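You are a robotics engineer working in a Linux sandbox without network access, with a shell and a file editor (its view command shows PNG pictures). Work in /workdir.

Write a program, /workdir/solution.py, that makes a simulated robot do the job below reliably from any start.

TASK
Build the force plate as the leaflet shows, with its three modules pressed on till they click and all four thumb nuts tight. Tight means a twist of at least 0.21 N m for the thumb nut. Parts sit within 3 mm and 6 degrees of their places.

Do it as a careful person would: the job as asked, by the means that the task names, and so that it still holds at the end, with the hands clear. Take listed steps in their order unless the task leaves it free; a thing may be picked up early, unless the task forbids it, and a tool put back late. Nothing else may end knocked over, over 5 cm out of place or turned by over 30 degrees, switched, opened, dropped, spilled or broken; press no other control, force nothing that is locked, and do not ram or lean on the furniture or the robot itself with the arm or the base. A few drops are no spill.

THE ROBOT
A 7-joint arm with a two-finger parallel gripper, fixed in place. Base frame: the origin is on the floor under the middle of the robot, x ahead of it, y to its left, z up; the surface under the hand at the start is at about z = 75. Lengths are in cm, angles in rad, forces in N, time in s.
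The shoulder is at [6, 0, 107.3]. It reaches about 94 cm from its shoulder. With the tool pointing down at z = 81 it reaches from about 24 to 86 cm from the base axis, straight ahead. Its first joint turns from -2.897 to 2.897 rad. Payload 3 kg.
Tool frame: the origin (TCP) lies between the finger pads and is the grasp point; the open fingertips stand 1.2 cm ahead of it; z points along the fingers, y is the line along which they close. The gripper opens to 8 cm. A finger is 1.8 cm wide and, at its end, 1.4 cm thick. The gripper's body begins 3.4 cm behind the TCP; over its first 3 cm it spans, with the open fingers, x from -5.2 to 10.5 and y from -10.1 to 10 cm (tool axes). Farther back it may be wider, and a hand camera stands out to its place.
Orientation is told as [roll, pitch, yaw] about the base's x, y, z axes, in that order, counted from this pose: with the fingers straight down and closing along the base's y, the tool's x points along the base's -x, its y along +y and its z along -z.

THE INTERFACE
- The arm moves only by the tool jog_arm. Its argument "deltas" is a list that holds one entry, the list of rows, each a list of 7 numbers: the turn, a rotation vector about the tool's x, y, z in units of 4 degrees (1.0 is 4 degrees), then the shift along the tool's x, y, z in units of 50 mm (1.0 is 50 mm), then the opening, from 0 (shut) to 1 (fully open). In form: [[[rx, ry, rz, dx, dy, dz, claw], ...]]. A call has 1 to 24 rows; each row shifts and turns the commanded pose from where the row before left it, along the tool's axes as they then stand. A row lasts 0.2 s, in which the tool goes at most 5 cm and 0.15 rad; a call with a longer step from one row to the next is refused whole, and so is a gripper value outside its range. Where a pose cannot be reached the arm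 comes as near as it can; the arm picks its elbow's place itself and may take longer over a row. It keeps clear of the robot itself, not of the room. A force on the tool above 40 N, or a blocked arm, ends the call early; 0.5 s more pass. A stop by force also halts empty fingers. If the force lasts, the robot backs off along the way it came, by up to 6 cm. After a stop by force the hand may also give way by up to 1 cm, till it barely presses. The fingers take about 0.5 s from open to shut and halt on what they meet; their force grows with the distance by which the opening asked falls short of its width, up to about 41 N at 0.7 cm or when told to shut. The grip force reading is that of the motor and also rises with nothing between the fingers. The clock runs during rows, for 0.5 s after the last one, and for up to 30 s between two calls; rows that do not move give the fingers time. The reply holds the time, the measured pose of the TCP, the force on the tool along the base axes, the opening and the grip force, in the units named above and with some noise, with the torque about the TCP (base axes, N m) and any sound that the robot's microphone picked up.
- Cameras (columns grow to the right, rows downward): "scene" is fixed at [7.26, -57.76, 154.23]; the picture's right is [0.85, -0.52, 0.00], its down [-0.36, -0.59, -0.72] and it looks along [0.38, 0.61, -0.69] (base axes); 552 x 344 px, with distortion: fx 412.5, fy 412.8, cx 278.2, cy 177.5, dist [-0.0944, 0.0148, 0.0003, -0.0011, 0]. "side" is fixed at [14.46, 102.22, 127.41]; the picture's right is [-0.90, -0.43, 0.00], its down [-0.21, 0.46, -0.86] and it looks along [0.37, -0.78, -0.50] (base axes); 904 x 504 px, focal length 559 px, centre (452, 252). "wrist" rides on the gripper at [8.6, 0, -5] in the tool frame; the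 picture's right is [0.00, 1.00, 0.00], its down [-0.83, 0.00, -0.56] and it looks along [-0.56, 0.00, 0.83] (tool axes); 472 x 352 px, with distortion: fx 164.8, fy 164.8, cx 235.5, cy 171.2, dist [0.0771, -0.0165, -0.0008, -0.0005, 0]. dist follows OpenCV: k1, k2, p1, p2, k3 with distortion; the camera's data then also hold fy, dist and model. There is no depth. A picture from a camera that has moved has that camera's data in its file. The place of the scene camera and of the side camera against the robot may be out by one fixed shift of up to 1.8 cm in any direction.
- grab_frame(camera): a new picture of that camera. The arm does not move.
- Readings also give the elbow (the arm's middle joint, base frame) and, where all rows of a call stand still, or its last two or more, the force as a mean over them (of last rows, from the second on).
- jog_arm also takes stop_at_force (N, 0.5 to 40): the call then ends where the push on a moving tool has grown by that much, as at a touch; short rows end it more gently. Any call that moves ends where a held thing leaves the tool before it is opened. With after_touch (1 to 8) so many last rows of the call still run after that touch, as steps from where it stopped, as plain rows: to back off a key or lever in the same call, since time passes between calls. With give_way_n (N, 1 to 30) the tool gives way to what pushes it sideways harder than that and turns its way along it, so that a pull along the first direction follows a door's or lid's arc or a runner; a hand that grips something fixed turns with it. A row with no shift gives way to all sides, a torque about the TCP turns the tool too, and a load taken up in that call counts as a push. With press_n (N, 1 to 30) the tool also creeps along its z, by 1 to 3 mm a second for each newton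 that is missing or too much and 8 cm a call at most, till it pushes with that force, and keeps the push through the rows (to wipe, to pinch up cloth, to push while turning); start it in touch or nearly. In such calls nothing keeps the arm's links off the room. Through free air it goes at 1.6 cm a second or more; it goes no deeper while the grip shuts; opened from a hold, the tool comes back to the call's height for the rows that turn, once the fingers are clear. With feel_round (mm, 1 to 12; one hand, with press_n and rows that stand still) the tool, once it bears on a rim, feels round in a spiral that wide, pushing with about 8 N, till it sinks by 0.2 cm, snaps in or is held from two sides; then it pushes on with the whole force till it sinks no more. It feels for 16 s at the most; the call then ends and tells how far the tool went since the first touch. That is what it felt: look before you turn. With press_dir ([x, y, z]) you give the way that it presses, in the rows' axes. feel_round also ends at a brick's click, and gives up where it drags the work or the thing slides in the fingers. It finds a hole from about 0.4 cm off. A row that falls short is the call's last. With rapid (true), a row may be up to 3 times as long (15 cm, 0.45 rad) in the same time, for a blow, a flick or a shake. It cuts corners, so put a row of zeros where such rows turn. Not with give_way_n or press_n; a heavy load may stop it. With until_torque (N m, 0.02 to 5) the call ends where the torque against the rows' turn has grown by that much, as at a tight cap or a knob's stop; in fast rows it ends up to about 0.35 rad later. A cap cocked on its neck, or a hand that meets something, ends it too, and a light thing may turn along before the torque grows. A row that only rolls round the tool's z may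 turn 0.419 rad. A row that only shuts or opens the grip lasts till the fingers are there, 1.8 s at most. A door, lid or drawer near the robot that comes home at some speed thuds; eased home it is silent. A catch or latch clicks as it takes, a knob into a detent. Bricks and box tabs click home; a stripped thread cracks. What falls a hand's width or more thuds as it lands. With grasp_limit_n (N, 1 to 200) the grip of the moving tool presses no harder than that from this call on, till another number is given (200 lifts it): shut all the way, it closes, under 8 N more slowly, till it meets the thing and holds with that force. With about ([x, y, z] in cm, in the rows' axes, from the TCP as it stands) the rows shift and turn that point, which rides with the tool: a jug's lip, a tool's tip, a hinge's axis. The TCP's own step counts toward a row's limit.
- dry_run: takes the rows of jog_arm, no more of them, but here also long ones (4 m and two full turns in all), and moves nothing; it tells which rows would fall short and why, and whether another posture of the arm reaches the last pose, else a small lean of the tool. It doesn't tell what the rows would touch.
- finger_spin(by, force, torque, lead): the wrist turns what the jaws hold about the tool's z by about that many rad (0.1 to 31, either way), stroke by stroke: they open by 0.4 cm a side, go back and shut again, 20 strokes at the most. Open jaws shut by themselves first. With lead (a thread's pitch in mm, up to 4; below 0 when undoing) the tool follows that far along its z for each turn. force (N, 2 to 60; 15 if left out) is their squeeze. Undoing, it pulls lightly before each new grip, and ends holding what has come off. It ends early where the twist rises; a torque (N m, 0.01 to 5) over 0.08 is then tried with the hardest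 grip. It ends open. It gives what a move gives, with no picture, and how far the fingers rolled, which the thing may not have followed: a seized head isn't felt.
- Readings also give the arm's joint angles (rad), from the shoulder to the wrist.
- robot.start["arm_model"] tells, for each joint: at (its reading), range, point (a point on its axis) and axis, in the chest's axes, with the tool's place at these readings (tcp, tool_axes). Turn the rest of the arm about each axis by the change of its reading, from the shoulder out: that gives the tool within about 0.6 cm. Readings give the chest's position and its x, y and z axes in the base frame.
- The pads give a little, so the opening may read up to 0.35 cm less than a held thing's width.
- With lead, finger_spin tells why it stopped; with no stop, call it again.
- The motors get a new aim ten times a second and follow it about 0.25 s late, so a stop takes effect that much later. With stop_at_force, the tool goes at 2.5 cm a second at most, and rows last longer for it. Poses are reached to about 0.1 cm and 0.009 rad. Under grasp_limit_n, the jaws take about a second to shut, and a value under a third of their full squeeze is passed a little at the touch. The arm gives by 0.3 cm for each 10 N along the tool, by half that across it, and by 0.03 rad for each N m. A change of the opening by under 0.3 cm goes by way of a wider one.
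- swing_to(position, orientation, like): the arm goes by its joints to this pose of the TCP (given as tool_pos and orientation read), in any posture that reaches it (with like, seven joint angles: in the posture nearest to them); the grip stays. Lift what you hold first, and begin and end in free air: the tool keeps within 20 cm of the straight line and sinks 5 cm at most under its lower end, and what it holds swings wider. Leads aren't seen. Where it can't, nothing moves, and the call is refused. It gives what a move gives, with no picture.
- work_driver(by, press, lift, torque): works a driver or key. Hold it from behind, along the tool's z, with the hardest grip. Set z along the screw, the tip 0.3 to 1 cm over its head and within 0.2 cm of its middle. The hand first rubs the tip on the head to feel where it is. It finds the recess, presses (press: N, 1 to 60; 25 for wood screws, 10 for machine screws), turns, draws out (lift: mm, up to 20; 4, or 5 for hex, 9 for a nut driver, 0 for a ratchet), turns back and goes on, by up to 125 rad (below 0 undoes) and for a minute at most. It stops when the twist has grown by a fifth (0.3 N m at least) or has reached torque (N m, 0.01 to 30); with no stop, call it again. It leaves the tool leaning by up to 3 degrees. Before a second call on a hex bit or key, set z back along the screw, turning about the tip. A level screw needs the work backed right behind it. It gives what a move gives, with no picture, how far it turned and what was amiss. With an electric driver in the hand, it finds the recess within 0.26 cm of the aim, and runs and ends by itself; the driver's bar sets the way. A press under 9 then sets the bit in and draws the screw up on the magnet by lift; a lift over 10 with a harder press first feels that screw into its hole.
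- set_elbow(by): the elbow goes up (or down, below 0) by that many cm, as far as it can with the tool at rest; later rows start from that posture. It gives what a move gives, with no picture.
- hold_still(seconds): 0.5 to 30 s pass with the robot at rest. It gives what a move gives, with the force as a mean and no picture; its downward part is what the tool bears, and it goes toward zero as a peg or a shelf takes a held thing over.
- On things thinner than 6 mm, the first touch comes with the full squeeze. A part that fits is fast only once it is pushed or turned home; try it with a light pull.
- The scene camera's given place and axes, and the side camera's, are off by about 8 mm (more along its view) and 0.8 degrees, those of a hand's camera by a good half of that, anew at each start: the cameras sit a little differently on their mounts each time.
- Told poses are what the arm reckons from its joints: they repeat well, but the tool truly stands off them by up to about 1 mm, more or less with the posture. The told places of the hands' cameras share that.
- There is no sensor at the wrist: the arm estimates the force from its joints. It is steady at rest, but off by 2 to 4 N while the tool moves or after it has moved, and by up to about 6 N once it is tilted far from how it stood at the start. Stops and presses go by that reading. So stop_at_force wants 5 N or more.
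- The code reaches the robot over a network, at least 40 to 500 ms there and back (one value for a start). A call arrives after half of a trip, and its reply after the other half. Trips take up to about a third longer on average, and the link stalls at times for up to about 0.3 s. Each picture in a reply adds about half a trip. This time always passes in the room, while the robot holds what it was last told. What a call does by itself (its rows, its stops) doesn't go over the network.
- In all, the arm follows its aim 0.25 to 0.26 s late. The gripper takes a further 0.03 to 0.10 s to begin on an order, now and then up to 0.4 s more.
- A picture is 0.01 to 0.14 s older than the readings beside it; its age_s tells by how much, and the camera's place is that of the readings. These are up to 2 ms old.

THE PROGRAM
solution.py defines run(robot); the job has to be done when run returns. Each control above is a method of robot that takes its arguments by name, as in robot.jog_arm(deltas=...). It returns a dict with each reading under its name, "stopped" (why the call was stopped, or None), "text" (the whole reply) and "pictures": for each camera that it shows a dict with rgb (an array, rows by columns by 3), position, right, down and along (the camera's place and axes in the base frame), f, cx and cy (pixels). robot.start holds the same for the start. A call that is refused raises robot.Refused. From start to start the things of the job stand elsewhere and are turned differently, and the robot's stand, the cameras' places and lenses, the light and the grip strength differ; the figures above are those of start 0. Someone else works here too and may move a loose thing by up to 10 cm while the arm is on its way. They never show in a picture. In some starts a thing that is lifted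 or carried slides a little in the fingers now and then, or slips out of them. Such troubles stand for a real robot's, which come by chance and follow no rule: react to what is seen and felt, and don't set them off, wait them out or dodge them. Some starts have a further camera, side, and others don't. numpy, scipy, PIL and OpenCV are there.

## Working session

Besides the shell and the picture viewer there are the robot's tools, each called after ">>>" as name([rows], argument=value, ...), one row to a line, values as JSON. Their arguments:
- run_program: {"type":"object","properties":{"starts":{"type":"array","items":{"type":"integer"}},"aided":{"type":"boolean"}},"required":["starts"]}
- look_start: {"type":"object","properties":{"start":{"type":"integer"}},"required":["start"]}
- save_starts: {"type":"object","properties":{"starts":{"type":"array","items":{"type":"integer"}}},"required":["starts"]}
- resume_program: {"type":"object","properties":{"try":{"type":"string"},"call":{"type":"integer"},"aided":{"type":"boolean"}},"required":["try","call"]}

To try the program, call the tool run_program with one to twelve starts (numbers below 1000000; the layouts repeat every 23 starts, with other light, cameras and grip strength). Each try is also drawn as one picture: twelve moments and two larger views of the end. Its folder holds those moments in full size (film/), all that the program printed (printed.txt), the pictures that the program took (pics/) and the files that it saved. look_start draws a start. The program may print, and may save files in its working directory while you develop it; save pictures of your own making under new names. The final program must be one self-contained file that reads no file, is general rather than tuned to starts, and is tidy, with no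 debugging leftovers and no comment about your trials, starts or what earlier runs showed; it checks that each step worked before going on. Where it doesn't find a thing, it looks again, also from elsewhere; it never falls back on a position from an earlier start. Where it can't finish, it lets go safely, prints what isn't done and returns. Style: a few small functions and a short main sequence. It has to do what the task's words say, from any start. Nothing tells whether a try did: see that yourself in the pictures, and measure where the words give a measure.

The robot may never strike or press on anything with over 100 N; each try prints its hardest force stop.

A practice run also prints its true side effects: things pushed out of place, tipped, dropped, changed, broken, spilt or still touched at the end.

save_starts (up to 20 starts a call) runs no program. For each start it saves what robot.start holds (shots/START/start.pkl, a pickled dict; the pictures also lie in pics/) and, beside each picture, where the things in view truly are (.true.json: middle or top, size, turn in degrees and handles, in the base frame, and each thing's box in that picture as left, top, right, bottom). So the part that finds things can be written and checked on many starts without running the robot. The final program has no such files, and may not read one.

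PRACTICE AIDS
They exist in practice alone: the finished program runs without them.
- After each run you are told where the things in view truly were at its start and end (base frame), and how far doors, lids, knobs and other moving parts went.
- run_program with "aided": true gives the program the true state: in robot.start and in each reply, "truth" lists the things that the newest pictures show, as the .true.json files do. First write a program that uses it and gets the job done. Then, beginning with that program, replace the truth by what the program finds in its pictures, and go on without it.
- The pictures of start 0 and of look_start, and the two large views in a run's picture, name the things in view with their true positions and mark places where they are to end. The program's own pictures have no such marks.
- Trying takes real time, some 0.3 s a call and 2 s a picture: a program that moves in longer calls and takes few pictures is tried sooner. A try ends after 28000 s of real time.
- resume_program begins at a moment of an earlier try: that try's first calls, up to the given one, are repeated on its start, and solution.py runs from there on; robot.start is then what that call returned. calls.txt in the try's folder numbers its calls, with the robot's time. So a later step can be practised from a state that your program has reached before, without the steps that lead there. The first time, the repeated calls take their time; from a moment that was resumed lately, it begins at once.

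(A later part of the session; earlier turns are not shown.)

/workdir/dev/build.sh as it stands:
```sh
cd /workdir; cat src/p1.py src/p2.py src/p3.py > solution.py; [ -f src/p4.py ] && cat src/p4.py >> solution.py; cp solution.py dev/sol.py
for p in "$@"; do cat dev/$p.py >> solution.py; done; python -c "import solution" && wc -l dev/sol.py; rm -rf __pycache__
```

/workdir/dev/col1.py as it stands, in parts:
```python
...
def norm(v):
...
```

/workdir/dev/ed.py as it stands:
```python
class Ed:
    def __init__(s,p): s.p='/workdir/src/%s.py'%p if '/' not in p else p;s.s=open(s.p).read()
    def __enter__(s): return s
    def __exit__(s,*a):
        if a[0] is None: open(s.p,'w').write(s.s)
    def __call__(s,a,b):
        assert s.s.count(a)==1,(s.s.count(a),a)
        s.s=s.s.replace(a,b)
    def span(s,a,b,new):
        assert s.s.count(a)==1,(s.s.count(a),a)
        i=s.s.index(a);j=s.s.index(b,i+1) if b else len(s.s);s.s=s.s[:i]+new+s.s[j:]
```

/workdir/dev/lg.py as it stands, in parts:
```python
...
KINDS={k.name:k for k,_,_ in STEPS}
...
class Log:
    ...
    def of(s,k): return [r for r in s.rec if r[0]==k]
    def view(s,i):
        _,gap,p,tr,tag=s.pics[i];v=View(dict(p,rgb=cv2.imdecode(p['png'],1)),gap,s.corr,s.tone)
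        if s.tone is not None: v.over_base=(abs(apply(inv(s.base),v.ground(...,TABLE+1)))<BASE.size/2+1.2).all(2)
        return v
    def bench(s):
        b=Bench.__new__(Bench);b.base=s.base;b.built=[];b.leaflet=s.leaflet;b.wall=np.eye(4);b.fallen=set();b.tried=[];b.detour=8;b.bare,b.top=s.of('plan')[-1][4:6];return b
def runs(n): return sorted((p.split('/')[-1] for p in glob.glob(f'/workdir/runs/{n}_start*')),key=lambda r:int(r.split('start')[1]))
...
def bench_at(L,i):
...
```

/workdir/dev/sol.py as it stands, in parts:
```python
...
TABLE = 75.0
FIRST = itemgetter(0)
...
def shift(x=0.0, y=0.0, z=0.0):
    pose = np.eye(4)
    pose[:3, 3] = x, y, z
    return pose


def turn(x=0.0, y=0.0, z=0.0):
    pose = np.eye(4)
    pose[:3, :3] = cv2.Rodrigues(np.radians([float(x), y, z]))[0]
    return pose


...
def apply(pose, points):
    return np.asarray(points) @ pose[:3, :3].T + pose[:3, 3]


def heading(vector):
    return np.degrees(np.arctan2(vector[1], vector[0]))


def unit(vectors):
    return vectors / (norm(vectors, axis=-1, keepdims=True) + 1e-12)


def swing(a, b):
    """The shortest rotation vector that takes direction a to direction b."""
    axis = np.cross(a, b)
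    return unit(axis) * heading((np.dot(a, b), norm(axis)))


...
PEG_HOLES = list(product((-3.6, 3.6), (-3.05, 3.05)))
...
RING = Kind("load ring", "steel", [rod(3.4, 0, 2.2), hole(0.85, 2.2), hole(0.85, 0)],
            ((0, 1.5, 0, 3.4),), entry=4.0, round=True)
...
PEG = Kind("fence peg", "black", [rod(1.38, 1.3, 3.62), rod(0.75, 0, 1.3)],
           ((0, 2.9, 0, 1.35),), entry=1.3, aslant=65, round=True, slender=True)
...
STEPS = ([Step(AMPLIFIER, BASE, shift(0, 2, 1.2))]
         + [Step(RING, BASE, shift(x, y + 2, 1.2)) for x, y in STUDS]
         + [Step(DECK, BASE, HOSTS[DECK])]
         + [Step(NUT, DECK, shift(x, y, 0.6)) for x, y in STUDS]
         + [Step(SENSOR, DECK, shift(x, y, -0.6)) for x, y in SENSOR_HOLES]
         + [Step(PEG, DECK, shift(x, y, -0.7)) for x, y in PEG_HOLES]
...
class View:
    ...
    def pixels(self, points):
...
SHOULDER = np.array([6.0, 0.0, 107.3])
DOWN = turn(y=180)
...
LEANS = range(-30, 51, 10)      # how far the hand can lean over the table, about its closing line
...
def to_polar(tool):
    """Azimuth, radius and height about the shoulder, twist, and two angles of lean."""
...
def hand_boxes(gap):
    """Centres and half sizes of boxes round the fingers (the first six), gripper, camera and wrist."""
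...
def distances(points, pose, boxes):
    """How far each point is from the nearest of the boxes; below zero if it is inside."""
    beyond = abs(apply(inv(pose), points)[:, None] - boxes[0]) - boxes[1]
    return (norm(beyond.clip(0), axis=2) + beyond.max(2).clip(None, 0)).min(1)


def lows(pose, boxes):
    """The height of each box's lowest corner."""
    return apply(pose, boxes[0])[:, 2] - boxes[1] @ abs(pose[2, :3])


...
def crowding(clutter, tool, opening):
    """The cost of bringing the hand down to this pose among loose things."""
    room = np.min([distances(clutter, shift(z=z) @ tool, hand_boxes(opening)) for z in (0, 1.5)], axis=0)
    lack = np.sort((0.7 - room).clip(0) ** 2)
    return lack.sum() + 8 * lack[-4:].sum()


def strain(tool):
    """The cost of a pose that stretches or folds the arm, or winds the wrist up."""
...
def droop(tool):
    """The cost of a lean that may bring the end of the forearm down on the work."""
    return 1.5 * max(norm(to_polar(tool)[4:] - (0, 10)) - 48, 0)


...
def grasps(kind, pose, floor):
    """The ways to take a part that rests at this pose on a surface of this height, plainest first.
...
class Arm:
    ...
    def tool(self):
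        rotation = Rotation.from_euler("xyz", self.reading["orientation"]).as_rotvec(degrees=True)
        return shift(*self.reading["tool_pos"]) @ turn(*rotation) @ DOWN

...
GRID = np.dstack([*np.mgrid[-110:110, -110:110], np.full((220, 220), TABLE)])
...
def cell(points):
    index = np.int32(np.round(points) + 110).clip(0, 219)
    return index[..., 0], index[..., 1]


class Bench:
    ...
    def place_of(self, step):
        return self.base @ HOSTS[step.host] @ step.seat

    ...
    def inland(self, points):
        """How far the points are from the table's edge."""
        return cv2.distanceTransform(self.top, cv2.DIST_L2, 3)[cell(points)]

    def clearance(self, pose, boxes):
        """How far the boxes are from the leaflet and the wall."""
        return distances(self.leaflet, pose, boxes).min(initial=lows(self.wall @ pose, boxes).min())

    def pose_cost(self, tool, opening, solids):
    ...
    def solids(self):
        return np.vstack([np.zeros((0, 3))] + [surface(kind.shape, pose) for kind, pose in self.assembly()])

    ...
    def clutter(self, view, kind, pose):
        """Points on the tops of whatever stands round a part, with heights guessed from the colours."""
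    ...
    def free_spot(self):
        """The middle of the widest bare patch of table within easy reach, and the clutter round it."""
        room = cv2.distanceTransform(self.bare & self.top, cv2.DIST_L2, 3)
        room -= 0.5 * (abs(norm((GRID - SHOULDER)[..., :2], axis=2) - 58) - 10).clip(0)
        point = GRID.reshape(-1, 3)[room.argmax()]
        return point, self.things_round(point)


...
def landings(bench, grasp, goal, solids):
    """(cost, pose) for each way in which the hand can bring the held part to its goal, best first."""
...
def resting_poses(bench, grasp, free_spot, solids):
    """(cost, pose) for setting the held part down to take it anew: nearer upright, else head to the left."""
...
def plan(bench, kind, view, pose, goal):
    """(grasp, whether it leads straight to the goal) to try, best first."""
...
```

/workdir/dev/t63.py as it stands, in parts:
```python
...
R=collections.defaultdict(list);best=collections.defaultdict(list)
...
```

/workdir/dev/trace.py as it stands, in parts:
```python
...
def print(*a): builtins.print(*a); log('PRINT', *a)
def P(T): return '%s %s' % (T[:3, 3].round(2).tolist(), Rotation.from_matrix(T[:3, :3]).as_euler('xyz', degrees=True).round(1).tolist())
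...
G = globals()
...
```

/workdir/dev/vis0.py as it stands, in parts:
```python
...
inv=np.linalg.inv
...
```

```bash
cd /workdir; f=runs/046_start141/out.txt; n=$(grep -n "not seen where" $f | head -1| cut -d: -f1); tail -n +$((n-8)) $f | sed -E 's/ F \[.*\] T \[[^]]*\]//' | grep -E "^(FOUND|PLAN|PRINT|SHOVE|APPROACH)|dry r" | cut -c1-170 | head -16; f=runs/046_start137/out.txt; n=$(grep -n "slipped" $f | head -1| cut -d: -f1); tail -n +$((n-11)) $f | head -24 | sed -E 's/ F \[.*\] T \[[^]]*\]//'| cut -c1-230
```

```text
FOUND load ring [85.88, 34.9, 75.0] [0.0, 0.0, -123.0]
APPROACH 4 load ring t 259.0 real 383 call 186
PLAN load ring 6 cost 28.3 [22.5, 87.3, 77.4, 186.6, 10.7, -29.0] open 8.0 
PRINT load ring: it is not seen where it was; trying again
FOUND load ring [84.89, 40.39, 75.0] [0.0, 0.0, -57.3]
APPROACH 4 load ring t 276.4 real 406 call 198
PLAN NONE load ring
PRINT load ring: it is out of reach; trying again
FOUND load ring [84.91, 40.39, 75.0] [0.0, 0.0, 0.8]
APPROACH 4 load ring t 291.2 real 427 call 207
PLAN NONE load ring
PRINT load ring: it is out of reach; trying again
FOUND load ring [84.89, 40.42, 75.0] [0.0, 0.0, -33.2]
SHOVE 4 load ring t 306.6 real 458 call 216
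FOUND load ring [84.97, 40.35, 75.02] [0.0, 0.0, 151.1]
APPROACH 4 load ring t 317.7 real 470 call 225
PLAN load ring 437 cost 0.0 [60.2, 38.4, 76.5, 44.8, 0.0, -0.0] open 5.0 
 #110 dry  (1.6s)
 #111 11  152.2 [24.94, 33.25, 81.04] [-0.002, 0.003, 1.836] g 4.94 0.1 q [0.2, 2.8, -0.1, 0.2, -0.7]   (2.7s)
 #112 PIC 31 (1.1s)
 #113 10 {'stop_at_force': 10} 155.4 [25.0, 33.26, 76.51] [-0.002, 0.002, 1.834] g 4.94 0.1 q [0.1, 2.7, -0.2, 0.1, -0.6]   (1.7s)
  short 0.00
 #114 1  157.1 [24.99, 33.23, 76.53] [-0.002, 0.003, 1.834] g 3.38 31.2 q [0.1, 2.7, -0.2, 0.1, -0.6]   (1.6s)
 #115 5  158.9 [24.95, 33.25, 81.54] [-0.002, 0.002, 1.834] g 3.38 30.8 q [0.2, 2.8, -0.1, 0.2, -0.7]   (3.3s)
PUT_IN 1 load ring t 158.9 real 288 call 115
 #116 dry  (0.5s)
 #117 12  161.3 [26.53, 40.2, 82.4] [0.0, 0.007, 1.857] g 0.0 23.9 q [0.2, 2.6, -0.1, 0.4, -0.7] stopped in row 7: the held thing left the tool {'heard': 'thud'} (1.7s)
PRINT load ring: it slipped out of the fingers; trying again
PUT_BACK 1  t 161.3 real 291 call 117
 #118 1  162.5 [26.53, 40.19, 82.38] [0.0, 0.007, 1.857] g 0.99 0.1 q [0.2, 2.6, -0.1, 0.4, -0.7]   (0.8s)
 #119 3  163.8 [26.51, 40.16, 87.38] [0.0, 0.007, 1.857] g 0.99 0.0 q [0.2, 2.6, -0.1, 0.5, -0.7]   (1.0s)
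 #120 1  164.8 [26.49, 40.15, 88.96] [0.0, 0.007, 1.857] g 0.99 0.0 q [0.2, 2.6, -0.0, 0.5, -0.7]   (0.7s)
EXAMINE load ring [26.5 40.2 75. ] real 293
 #121 dry  (0.3s)
 #122 6  167.5 [25.75, 44.02, 88.28] [0.0, 0.523, 1.744] g 8.01 0.1 q [0.2, 2.1, -0.3, 1.2, -0.3]   (1.3s)
 #123 PIC 32 (2.1s)
  ident [(0.19, [18.6, 32.8, 76.7])]
 #124 dry  (0.5s)
 #125 4  170.1 [27.35, 35.25, 89.87] [0.0, 0.257, 1.745] g 8.01 0.1 q [0.2, 2.5, -0.2, 0.8, -0.5]   (0.9s)
 #126 PIC 33 (1.4s)
```

```bash
cd /workdir/dev; cat lg.py; grep -l "'plan'" t*.py | tail -2 | xargs tail -n 30 | head -60
```

```text
import pickle,glob,sys,re,time
from sol import *
from vis0 import sheet
KINDS={k.name:k for k,_,_ in STEPS}
PAL={'table':(90,90,90),'steel':(0,255,255),'white':(255,255,255),'grey':(130,130,200),'blue':(0,0,255),'green':(0,200,0),'wood':(200,170,110),'brown':(110,40,20),'yellow':(255,255,0),'orange':(255,120,0),'black':(255,0,255)}
class Log:
    def __init__(s,run):
        s.run=run;s.rec=[];f=open(f'/workdir/runs/{run}/log.pkl','rb')
        while True:
            try:s.rec.append(pickle.load(f))
            except Exception:break
        s.pics=[r for r in s.rec if r[0]=='pic'];sv=s.of('survey');_,s.corr,s.tone,s.base,s.leaflet=sv[0] if sv else (0,np.eye(4),None,0,0)
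    def of(s,k): return [r for r in s.rec if r[0]==k]
    def view(s,i):
        _,gap,p,tr,tag=s.pics[i];v=View(dict(p,rgb=cv2.imdecode(p['png'],1)),gap,s.corr,s.tone)
        if s.tone is not None: v.over_base=(abs(apply(inv(s.base),v.ground(...,TABLE+1)))<BASE.size/2+1.2).all(2)
        return v
    def bench(s):
        b=Bench.__new__(Bench);b.base=s.base;b.built=[];b.leaflet=s.leaflet;b.wall=np.eye(4);b.fallen=set();b.tried=[];b.detour=8;b.bare,b.top=s.of('plan')[-1][4:6];return b
def runs(n): return sorted((p.split('/')[-1] for p in glob.glob(f'/workdir/runs/{n}_start*')),key=lambda r:int(r.split('start')[1]))
def crop(v,items,size=150,pad=10,text='',mask=None,others=(),dots=True):
    uv=np.vstack([v.pixels(apply(T,p.corners)) for k,T in items[:1] for p in k.shape]).clip(0,v.size);c=(uv.min(0)+uv.max(0))/2;h=np.ptp(uv,axis=0).max()/2+pad;sc=size/2/h
    M=np.array([[-sc,0,size/2+sc*c[0]],[0,-sc,size/2+sc*c[1]]]);src=255*(v.rgb/255)**.75 if mask is None else np.dstack([np.float32(mask)*255]*3)
    im=np.uint8(cv2.warpAffine(src,M,(size,size),flags=cv2.INTER_CUBIC).clip(0,255))
    for k,T in items if dots else ():
        e=find_edges(v,k.shape,T,others,2);ok=(abs(misses(v,T,e))<1)&(e[3]>0)
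        for u,o in zip(v.pixels(apply(T,e[0]))@M[:,:2].T+M[:,2],ok): cv2.circle(im,tuple(int(a) for a in u.round()),0 if size<200 else 1,(0,255,0) if o else (255,0,255),-1)
    cv2.putText(im,text,(1,10),0,.38,(255,0,0));return im
def bench_at(L,i):
    b=L.bench();n=-1
    for r in L.rec:
        if r[0]=='pic':
            n+=1
            if n>i:break
        elif r[0]=='state': b.built=STEPS[:r[2]];b.base=r[3]
        elif r[0]=='plan': b.bare,b.top=r[4:6]
        elif r[0]=='scan': b.top,b.bare=r[1:3]
    b.detour=DETOUR;b.tried=[];return b
==> t9.py <==
from lg import *
from multiprocessing import Pool
def one(run):
    L=Log(run);b=L.bench()
    truth=[(r[2],apply(r[3],KINDS[r[2]].middle)) for r in L.of('plan')];out=[]
    for i,p in enumerate(L.pics):
        if p[4]=='' : continue
        if p[4]=='scan' and i>45: continue
        v=L.view(i)
        for n,k in KINDS.items():
            if len(sys.argv)>1 and n.split()[0] not in sys.argv[1:]: continue
            for s,T in b.identify(v,k,18 if p[4]=='scan' else 9):
                m=apply(T,k.middle);near=[t for t,q in truth if norm((q-m)[:2])<1.5]
                out.append((run,i,n,s,T,n in near,near))
    return out
if __name__=='__main__':
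    R=sum(Pool(2).map(one,runs('013')),[]);pickle.dump(R,open('/tmp/R.pkl','wb'))
    for n in KINDS:
        t=[r[3] for r in R if r[2]==n and r[5]];f=sorted([round(float(r[3]),2) for r in R if r[2]==n and not r[5]],reverse=True)
        if t: print(n,len(t),np.percentile(t,[0,5,15,50]).round(2),'false',len(f),f[:10])

==> trace.py <==
        if after: safe(after, r, *a, **k)
        return r
    owner.__setitem__(name, g) if isinstance(owner, dict) else setattr(owner, name, g)
G = globals()
wrap(Bench, 'survey', lambda r, b: (log('SURVEY', P(b.base), step_between(np.eye(4), b.correction).round(2), b.table_tone), keep('survey', b.correction, b.table_tone, b.base, b.leaflet)))
wrap(G, 'find_leaflet', lambda r, *a: log('LEAFLET', r[0], P(r[1])))
wrap(Bench, 'scan', lambda r, b, o: keep('scan', b.top, b.bare), lambda b, o: (log('SCAN', o), _tag.__setitem__(0, 'scan')))
wrap(Bench, 'examine', lambda r, b, k, p, *a: log('FOUND', k.name, r and P(r[1])), lambda b, k, p, *a: (log('EXAMINE', k.name, np.round(p, 1), 'real %.0f' % (time.time() - _T0)), _tag.__setitem__(0, k.name)))
wrap(Bench, 'identify', lambda r, b, v, k, rad: rad < 30 and log('  ident', [(round(float(s), 2), apply(T, k.middle).round(1).tolist()) for s, T in r[:3]]))
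wrap(G, 'plan', lambda r, b, k, v, T, g: (keep('plan', _N[1] - 1, k.name, T, b.bare, b.top), [log('PLAN', k.name, len(r), 'cost %.1f' % q.cost, to_polar(q.tool).round(1).tolist(), 'open', round(q.opening, 1), '' if st else 'STAGE') for q, st in r[:1]] or log('PLAN NONE', k.name)))

def S(a, b): return step_between(a, b).round(2).tolist()
_fits = []
wrap(G, 'fit', lambda r, *a, **k: _fits.append(round(float(r[0]), 2)))
_clear = lambda *a, **k: _fits.clear()
wrap(G, 'in_hand', lambda r, v, g: (log('HELD', g.kind.name, 'sup', _fits[0], max(_fits), 'move', (r - g.held)[:3, 3].round(2).tolist(), S(inv(r), inv(g.held))[3:]), keep('held', _N[1] - 1, g.kind.name, g.held, r)), _clear)
_b0 = [0]
wrap(Bench, 'locate', lambda r, b, v, h, *a: (log('HOST', h.name, _fits, S(_b0[0] @ HOSTS[h], r)), keep('host', _N[1] - 1, h.name, r, len(b.built))), lambda b, *a: (_clear(), _b0.__setitem__(0, b.base)))
wrap(G, 'standing_proud', lambda r, b, s, **k: (log('PROUD', s.kind.name, round(r, 2), _fits[2:]), keep('proud', _N[1] - 1, len(b.built), b.base)))
wrap(G, 'study', lambda r, V, k, g, f: (log('STUDY', k.name, len(V), 'score %.2f' % r[0], P(r[1]), 'low %.2f' % (k.lowest(r[1]) - f)), keep('study', _N[1] - len(V), len(V), k.name, g, f, r)))
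wrap(G, 'work_in', lambda r, a, k, g: log('WORKED', k.name, '%.2f' % r, S(g, a.tool)))
wrap(Arm, 'lower', lambda r, *a, **k: log('  short %.2f' % r))
for _n in ('mount', 'shove', 'approach', 'put_in', 'set_down', 'put_back', 'press_home', 'tighten', 'start_thread'):
    wrap(G, _n, None, lambda b, *a, _n=_n: (log(_n.upper(), len(b.built), getattr(a[0], 'kind', a[0]).name if a else '', 't', b.arm.reading['time_s'], 'real %.0f' % (time.time() - _T0), 'call', _N[0]),
         _n == 'mount' and keep('state', _N[0], len(b.built), b.base, {k.name: list(v) for k, v in b.hints.items()})))
_run = run
def run(robot):
    try: _run(Spy(robot))
    except Exception: print(traceback.format_exc()[-900:])
    log('END real %.0f' % (time.time() - _T0))
```

```bash
cd /workdir/dev; cat >> lg.py <<'E'
def with_wall(b):
    table=GRID[b.top>0]*(1,1,0);across=unit(table[norm(table,axis=1)<norm(table,axis=1).min()+7].mean(0))
    b.wall=shift(z=(b.leaflet[:374]@across).max()+6)@turn(y=90)@turn(z=-heading(across));return b
def why(b,tool,op,solids):
    B=hand_boxes(op);return 'strain %.0f leaf %.1f solid %.1f table %.1f droop %.0f'%(strain(tool),b.clearance(tool,B)/2-.15,distances(solids[solids[:,2]>tool[2,3]-6],tool,B).min(initial=9),lows(tool,B)[6:].min()-TABLE,droop(tool))
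E
cat > t72.py <<'E'
from lg import *
L=Log('046_start143');P=[r for r in L.of('plan') if r[2]=='fence peg'][7]
b=with_wall(bench_at(L,P[1]));T=P[3];S=b.solids();print(len(b.built),PEG_HOLES);fs=b.free_spot();seen=set()
for g in grasps(PEG,T,TABLE):
    a=round(norm(swing(g.held[:3,2],(0,0,-1))));k=(a,round(g.held[0,2],1))
    if k in seen or a>70 or g.width>2: continue
    seen.add(k);print(k,'gcost %.1f'%g.cost,why(b,g.tool,g.opening,S))
    rp=[c for c,p in resting_poses(b,g,fs,S) if p[2,2]>.9];print('    stand',np.round(rp[:1],1))
    for st in STEPS[12:16]:
        b.built=[s for s in STEPS[:16] if s is not st];S2=b.solids();G=b.place_of(st);l=landings(b,g,G,S2)
        print('    ',G[:2,3].round(),len(l),l and '%.1f'%l[0][0],l and to_polar(l[0][1]@inv(g.held))[3:].round(),l and why(b,l[0][1]@inv(g.held),2.15,S2))
E
python t72.py | grep -v " 0 \[\]"
cat > t73.py <<'E'
from lg import *
L=Log('046_start141');P=L.of('plan')[-3]
b=with_wall(bench_at(L,P[1]));T=P[3];S=b.solids();R=[]
for g in grasps(RING,T,TABLE):
    line=apply(g.tool,(0,0,-20.7))-SHOULDER;al=line@g.tool[:3,2];R.append((np.hypot(al,np.sqrt(line@line-al**2)-8.8),g))
R.sort(key=FIRST);seen=set()
for s,g in R:
    p=to_polar(g.tool);k=round(p[5]/6)
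    if k in seen or s>75 or abs(p[3]-45)>162: continue
    seen.add(k);print('%.1f'%s,p.round(),'%.1f'%g.cost,why(b,g.tool,g.opening,S))
print(b.inland(T[:3,3]))
E
python t73.py
```

```text
15 [(-3.6, -3.05), (-3.6, 3.05), (3.6, -3.05), (3.6, 3.05)]
(70, np.float64(-0.9)) gcost 1.6 strain 0 leaf 11.5 solid 3.5 table 3.9 droop 0
    stand []
(70, np.float64(0.9)) gcost 1.6 strain 2 leaf 11.5 solid -0.1 table 2.4 droop 0
    stand []
(60, np.float64(-0.9)) gcost 2.4 strain 0 leaf 11.0 solid 2.6 table 2.8 droop 0
    stand []
(60, np.float64(0.9)) gcost 2.4 strain 2 leaf 11.0 solid -1.4 table 0.5 droop 0
    stand []
     [52. 46.] 1 40.1 [149. -31. -52.] strain 4 leaf 10.7 solid 0.1 table 3.2 droop 31
(50, np.float64(-0.8)) gcost 3.2 strain 0 leaf 9.8 solid 1.8 table 1.6 droop 0
    stand []
(40, np.float64(-0.6)) gcost 4.0 strain 0 leaf 7.9 solid 0.4 table 0.4 droop 0
    stand []
     [47. 51.] 7 2.9 [ 39.  25. -31.] strain 0 leaf 9.3 solid 0.3 table 2.5 droop 0
     [51. 56.] 1 8.0 [115.  36.  17.] strain 2 leaf 3.4 solid 0.1 table 2.5 droop 0
     [52. 46.] 7 2.3 [-46. -29. -28.] strain 0 leaf 9.4 solid 0.3 table 2.5 droop 0
70.3 [ 26.  88.  77. 150. -20. -46.] 17.6 strain 2 leaf -1.1 solid 6.6 table 0.8 droop 18
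70.6 [ 26.  88.  77. 148. -24. -44.] 14.4 strain 2 leaf -1.1 solid 6.4 table 0.7 droop 17
70.8 [ 26.  88.  77. 149. -15. -38.] 16.8 strain 2 leaf -1.1 solid 9.0 table 2.1 droop 3
71.1 [ 27.  89.  77. 197.   4. -52.] 18.0 strain 5 leaf -0.8 solid 6.3 table 0.7 droop 21
71.4 [ 26.  87.  77. 134. -24. -32.] 16.8 strain 4 leaf -1.0 solid 9.0 table 2.1 droop 2
72.3 [ 26.  87.  77. 133. -17. -26.] 16.0 strain 1000 leaf -1.0 solid 9.0 table 3.0 droop 0
73.3 [ 28.  87.  77.  38.   6. -21.] 15.2 strain 1000 leaf -0.8 solid 7.9 table 2.9 droop 0
74.5 [  27.   87.   77. -112.   16.  -15.] 15.2 strain 1000 leaf -1.0 solid 8.9 table 3.5 droop 0
23.818804
```

```bash
cd /workdir/dev; grep -n "PEG_HOLES =" sol.py; cat >> t73.py <<'E'
print('wall dist',apply(b.wall,T[:3,3])[2],'leaflet dist',norm(b.leaflet-T[:3,3],axis=1).min(), b.leaflet[norm(b.leaflet-T[:3,3],axis=1).argmin()])
ims=[]
for i in (P[1]-4,P[1]-1):
    v=L.view(i);im=np.uint8(v.rgb.clip(0,255)).copy()
    for u in v.pixels(b.leaflet[b.leaflet[:,2]<84]):
        if abs(u).max()<2000: cv2.circle(im,tuple(int(a) for a in u),0,(255,0,0),-1)
    ims.append(im)
cv2.imwrite('/tmp/a.png',np.hstack(ims)[...,::-1])
E
rm -f /tmp/a.png; python t73.py | tail -1
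```

```text
144:PEG_HOLES = list(product((-3.6, 3.6), (-3.05, 3.05)))
wall dist 14.749409661647576 leaflet dist 4.555785558296204 [81.56491482 43.4944099  75.        ]
```

View /tmp/a.png

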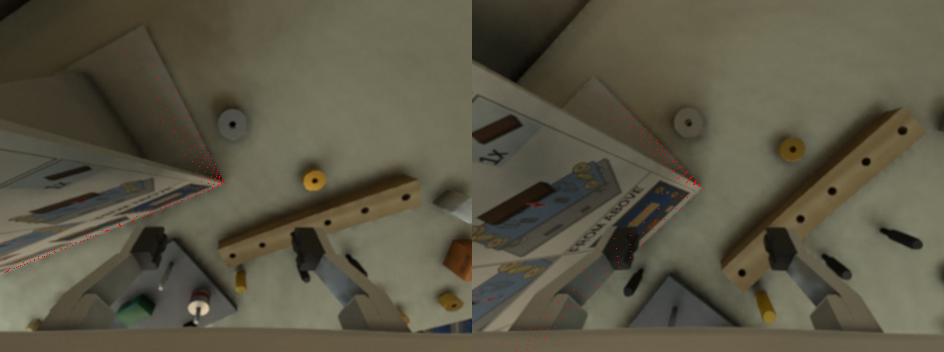

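```bash
cd /workdir/dev; cat > /tmp/e.py <<'E'
from ed import Ed
with Ed('p1') as e:
    e('PEG_HOLES = list(product((-3.6, 3.6), (-3.05, 3.05)))','PEG_HOLES = [(x, y) for y in (3.05, -3.05) for x in (-3.6, 3.6)]')
with Ed('p3') as e:
    e('''    def free_spot(self):
        """The middle of the widest bare patch of table within easy reach, and the clutter round it."""
        room = cv2.distanceTransform(self.bare & self.top, cv2.DIST_L2, 3)
        room -= 0.5 * (abs(norm((GRID - SHOULDER)[..., :2], axis=2) - 58) - 10).clip(0)
''','''    def free_spot(self, kind):
        """The middle of the widest bare patch of table within easy reach, and the clutter round it."""
        room = cv2.distanceTransform(self.bare & self.top, cv2.DIST_L2, 3)
        radius = norm((GRID - SHOULDER)[..., :2], axis=2)
        room -= (abs(radius - 49) - 3).clip(0) if kind.slender else 0.5 * (abs(radius - 58) - 10).clip(0)
''')
    e('bench.solids(), bench.free_spot()','bench.solids(), bench.free_spot(kind)')
    e('''    for lean in LEANS:
        hand = DOWN @ turn(y=lean)
''','''    for lean in [*LEANS, 60] if kind.slender else LEANS:
        hand = DOWN @ turn(y=lean)
''')
    e('if topple > (2 if kind.slender','if topple > (3.5 if kind.slender')
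    e('(10 if kind.slender else 25)','(2 + bench.detour if kind.slender else 25)')
with Ed('p4') as e:
    e('bench.free_spot(), bench.solids()','bench.free_spot(grasp.kind), bench.solids()')
E
PYTHONPATH=. python /tmp/e.py; bash build.sh trace; cat > t74.py <<'E'
from lg import *
import sol
from multiprocessing import Pool
def one(a):
    run,name,i=a;L=Log(run);P=[r for r in L.of('plan') if r[2]==name and abs(r[3][2,2])<.5][i]
    b=with_wall(bench_at(L,P[1]));K=KINDS[name];G=b.place_of(STEPS[len(b.built)]);o=[]
    for far in (0,1):
        t=time.time();r=plan(b,K,L.view(P[1]),P[3],shift(60*far)@G);g,d=r[0];fs=b.free_spot(K)
        c,T=(landings(b,g,G,b.solids()) if d else resting_poses(b,g,fs,b.solids()))[0]
        o.append('%s %s %d direct %s pick %.1f %s put %.1f %s up %.2f room %.0f (%.0fs)'%(run[-3:],name[:5],far,d,g.cost,to_polar(g.tool)[[1,3,4,5]].round(),c,to_polar(T@inv(g.held))[[1,3,4,5]].round(),T[2,2],cv2.distanceTransform(b.bare&b.top,cv2.DIST_L2,3)[cell(fs[0])],time.time()-t))
    return '\n'.join(o)
print('\n'.join(Pool(2).map(one,[('046_start143','fence peg',i) for i in (0,1,2,3)]+[('046_start145','fence peg',0),('046_start144','vibration sensor',0),('046_start142','vibration sensor',0),('042_start132','vibration sensor',0)])))
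E
timeout 560 python t74.py
```

```text
1673 dev/sol.py
143 fence 0 direct False pick 15.1 [ 85. 157. -12. -28.] put 18.2 [ 51. -62.  26.  14.] up -0.00 room 8 (6s)
143 fence 1 direct False pick 15.1 [ 85. 157. -12. -28.] put 18.2 [ 51. -62.  26.  14.] up -0.00 room 8 (5s)
143 fence 0 direct True pick 5.8 [ 54. 126. -40. -30.] put 2.3 [ 64. -46. -29. -28.] up 1.00 room 7 (4s)
143 fence 1 direct False pick 0.0 [ 54. 126.  -0.   0.] put 18.0 [52. 57.  0. -0.] up -0.00 room 7 (14s)
143 fence 0 direct True pick 6.0 [ 65.  70. -47.  17.] put 2.2 [ 64. -46. -29. -28.] up 1.00 room 8 (4s)
143 fence 1 direct False pick 0.0 [65. 70.  0.  0.] put 18.0 [52. 58.  0. -0.] up -0.00 room 8 (16s)
143 fence 0 direct True pick 7.1 [ 56.  64. -45.  22.] put 2.3 [ 64. -46. -29. -28.] up 1.00 room 8 (4s)
143 fence 1 direct False pick 0.0 [56. 64.  0.  0.] put 18.0 [52. 57.  0. -0.] up -0.00 room 8 (13s)
145 fence 0 direct False pick 9.4 [ 72.  -6.  -1. -10.] put 18.5 [ 51. -78. -10.  -2.] up -0.00 room 8 (11s)
145 fence 1 direct False pick 9.4 [ 72.  -6.  -1. -10.] put 18.5 [ 51. -78. -10.  -2.] up -0.00 room 8 (11s)
144 vibra 0 direct False pick 0.1 [77. 11. -0. -0.] put 18.7 [ 52. -63.  -0.  -0.] up -0.05 room 9 (12s)
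144 vibra 1 direct False pick 0.1 [77. 11. -0. -0.] put 18.7 [ 52. -63.  -0.  -0.] up -0.05 room 9 (12s)
142 vibra 0 direct True pick 15.8 [ 61. 192.  15. -38.] put 2.8 [ 59. 159.  19.  49.] up 1.00 room 12 (16s)
142 vibra 1 direct False pick 0.0 [61.  9. -0. -0.] put 18.9 [ 52. -75.  -0.  -0.] up -0.05 room 12 (17s)
132 vibra 0 direct False pick 6.0 [64. 28. -0. -0.] put 18.7 [ 51. -60.  -0.  -0.] up -0.05 room 8 (20s)
132 vibra 1 direct False pick 6.0 [64. 28. -0. -0.] put 18.7 [ 51. -60.  -0.  -0.] up -0.05 room 8 (20s)
```

```bash
cd /workdir/dev; cat > t75.py <<'E'
from lg import *
for run,name,i in [('046_start143','fence peg',i) for i in (1,2,3)]+[('046_start142','vibration sensor',0)]:
    L=Log(run);P=[r for r in L.of('plan') if r[2]==name and abs(r[3][2,2])<.5][i]
    b=with_wall(bench_at(L,P[1]));K=KINDS[name];S=b.solids();fs=b.free_spot(K);cl=b.clutter(L.view(P[1]),K,P[3])
    for g in grasps(K,P[3],TABLE):
        a=norm(swing(g.held[:3,2],(0,0,-1)))
        if 55<a<65 and g.width<2 and g.cost<2.5:
            rp=[(c,p) for c,p in resting_poses(b,g,fs,S) if p[2,2]>.9]
            print(run,i,round(a),g.held[0,2].round(1),to_polar(g.tool).round(),why(b,g.tool,g.opening,S),'crowd %.1f'%crowding(cl,g.tool,g.opening))
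            for c,p in rp[:2]: t=p@inv(g.held);print('      stand %.1f'%c,to_polar(t).round(),why(b,t,g.opening,S))
E
python t75.py
```

```text
046_start143 1 60 -0.9 [ 27.  54.  77. 126. -24. -18.] strain 0 leaf 13.1 solid 2.3 table 2.8 droop 0 crowd 0.0
046_start143 1 60 0.9 [ 27.  54.  77. -54. -24. -18.] strain 0 leaf 13.1 solid 2.3 table 0.5 droop 0 crowd 0.0
      stand 19.5 [ 63.  52.  78.  57. -50.  33.] strain 0 leaf 13.2 solid 1.6 table 0.5 droop 11
      stand 29.2 [ 61.  52.  78. -91.  60.  -2.] strain 1 leaf 12.9 solid 0.6 table 0.5 droop 20
046_start143 2 60 -0.9 [ 20.  65.  77.  70. -28.  10.] strain 0 leaf 8.6 solid 7.7 table 2.8 droop 0 crowd 0.0
046_start143 2 60 0.9 [  20.   65.   77. -110.  -28.   10.] strain 2 leaf 8.5 solid 7.1 table 0.5 droop 0 crowd 81.9
      stand 14.3 [ 31.  52.  78. -31.  31.  51.] strain 0 leaf 8.1 solid 0.9 table 0.5 droop 6
      stand 20.6 [ 31.  52.  78. -61.  52.  29.] strain 0 leaf 12.1 solid 4.1 table 0.5 droop 12
046_start143 3 60 -0.9 [ 27.  56.  77.  64. -27.  13.] strain 0 leaf 11.0 solid 2.6 table 2.8 droop 0 crowd 0.0
046_start143 3 60 0.9 [  27.   56.   77. -116.  -27.   13.] strain 2 leaf 11.0 solid -1.4 table 0.5 droop 0 crowd 0.0
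      stand 24.7 [ 32.  52.  78. -62.  53.  28.] strain 0 leaf 12.1 solid 3.3 table 0.5 droop 12
      stand 30.1 [ 32.  51.  78. -92.  60.  -2.] strain 1 leaf 14.1 solid 4.1 table 0.5 droop 20
046_start142 0 63 -0.9 [ 35.  61.  77. 189.   5. -30.] strain 4 leaf 8.6 solid 4.8 table 2.8 droop 0 crowd 0.0
046_start142 0 63 0.9 [ 35.  61.  77.   9.   5. -30.] strain 2 leaf 9.4 solid 4.8 table 0.5 droop 0 crowd 3.0
      stand 12.5 [ 14.  52.  78. -14.  15.  58.] strain 0 leaf 15.1 solid 9.0 table 0.9 droop 4
      stand 12.5 [ 15.  52.  78.  15. -16.  58.] strain 0 leaf 12.7 solid 9.0 table 0.9 droop 4
```

```bash
cd /workdir/dev; cat > t76.py <<'E'
from lg import *
from multiprocessing import Pool
def one(run):
    L=Log(run);b=with_wall(L.bench());o=[]
    for i in range(10,16):
        st=STEPS[i];K=st.kind;b.built=[s for s in STEPS[:12 if i<12 else 16] if s is not st];S=b.solids();c=[]
        for lean in (-40,-50,60):
            c.append(min(b.pose_cost(t:=b.place_of(st)@sp@shift(z=K.grips[0][1])@DOWN@turn(y=lean),2.2,S)+droop(t) for sp in K.spins))
        o.append('r%2.0f '%to_polar(b.place_of(st))[1]+'/'.join('%2.0f'%x if x<1000 else ' X' for x in c))
    return '%2d '%(int(run.split('start')[1])%23)+' | '.join(o)
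R={int(r.split('start')[1])%23:r for r in runs('041')+runs('042')+runs('046')}
print('\n'.join(Pool(2).map(one,[R[k] for k in sorted(R)])))
E
python t76.py
```

```text
 0 r57  1/ 1/ 7 | r51  1/ 0/ 9 | r57  2/ 3/ X | r55  3/ 3/ X | r51  6/23/ X | r49  3/ X/ X
 1 r63  1/ 4/14 | r60  1/ 1/10 | r64  3/ X/ X | r63  3/ X/ X | r58  4/ X/ X | r57  3/ X/ X
 2 r49  1/ 1/ 7 | r50  1/ 2/ 6 | r45  4/ X/ X | r46  5/24/ X | r51  3/ 3/ 5 | r52  2/ 3/ 4
 3 r63  2/ 6/15 | r65  0/ 3/17 | r66  3/ X/ X | r67  4/ X/ X | r60  3/ X/ X | r61  4/ X/ X
 4 r64  1/ 5/16 | r58  1/ 0/ 9 | r64  2/ X/ X | r63  3/ 5/ X | r59  5/22/ X | r57  3/ X/ X
 5 r70  0/ 5/21 | r69  1/ 5/20 | r72  5/ X/ X | r71  4/ X/ X | r66  4/25/ X | r65  3/ X/ X
 6 r62  0/ 5/13 | r57  1/ 0/ 9 | r62  2/ 6/ X | r61  3/ 4/ X | r57  5/24/ X | r55  3/ X/ X
 7 r63  0/ 5/14 | r58  1/ 2/21 | r63  2/ X/ X | r62  3/ X/ X | r57  5/23/ X | r56  3/ X/ X
 8 r51  1/ 1/ 5 | r42  0/ 0/11 | r50  2/ 5/ X | r47  3/ 3/ X | r45  4/18/ X | r41  3/24/37
 9 r63  0/ 6/16 | r54  0/ 0/14 | r62  2/ X/ X | r59  3/ X/ X | r57  3/18/ X | r54  3/22/36
10 r64  0/ 6/17 | r53  0/ 0/13 | r62  2/ 3/ X | r58  2/ 3/ X | r57  3/16/35 | r53  3/19/33
11 r59  1/ 1/11 | r51  0/ 0/10 | r58  2/ 3/ X | r55  3/ 3/ X | r52  4/20/ X | r50  3/ X/ X
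12 r75  1/ 7/23 | r59  0/ 0/18 | r72  3/ X/ X | r66  2/ 3/ X | r68  3/13/29 | r62  2/14/28
13 r59  1/ 2/ 9 | r58  1/ 1/11 | r61  2/ 8/ X | r60  3/ X/ X | r55  4/ X/ X | r54  4/ X/ X
14 r60  1/ 1/11 | r64  0/ 5/15 | r58  3/ X/ X | r59  4/20/ X | r64  3/ X/ X | r65  3/ X/ X
15 r54  1/ 1/ 8 | r54  1/ 1/ 7 | r56  2/ X/ X | r56  3/ X/ X | r50  4/ X/ X | r50  4/ X/ X
16 r49  3/ 2/15 | r64  0/ 4/25 | r56  4/ 5/ 7 | r61  4/ 9/10 | r51  2/15/ X | r57  2/14/ X
17 r57  1/ 2/14 | r57  1/ 1/ 8 | r59  2/ X/ X | r59  3/ 5/ X | r53  4/ X/ X | r53  4/ X/ X
18 r63  1/ 5/20 | r44  0/ 1/22 | r58  2/ 3/14 | r52  2/ 3/11 | r55  2/ 9/26 | r49  3/11/24
19 r59  1/ 2/ 9 | r59  1/ 1/ 9 | r61  2/ X/ X | r61  3/ X/ X | r55  4/ X/ X | r55  4/ X/ X
20 r61  1/ 4/14 | r58  1/ 0/ 9 | r62  2/ 6/ X | r61  3/ 5/ X | r56  5/ X/ X | r55  3/ X/ X
21 r66  0/ 7/19 | r59  0/ 0/10 | r66  3/ X/ X | r64  3/ X/ X | r61  3/19/ X | r58  3/23/38
22 r58  1/ 1/ 9 | r56  1/ 1/ 8 | r60  2/ 4/ X | r59  3/ 3/ X | r54  5/ X/ X | r53  4/ X/ X
```

```bash
cd /workdir; ls; ls runs | tail -5; wc -l src/*.py; cat dev/build.sh
```

```text
dev
log.pkl
out.txt
pics
runs
shots
solution.py
src
start0
046_start142
046_start143
046_start144
046_start145
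046_start147
  622 src/p1.py
  300 src/p2.py
  437 src/p3.py
  314 src/p4.py
 1673 total
cd /workdir; cat src/p1.py src/p2.py src/p3.py > solution.py; [ -f src/p4.py ] && cat src/p4.py >> solution.py; cp solution.py dev/sol.py
for p in "$@"; do cat dev/$p.py >> solution.py; done; python -c "import solution" && wc -l dev/sol.py; rm -rf __pycache__
```

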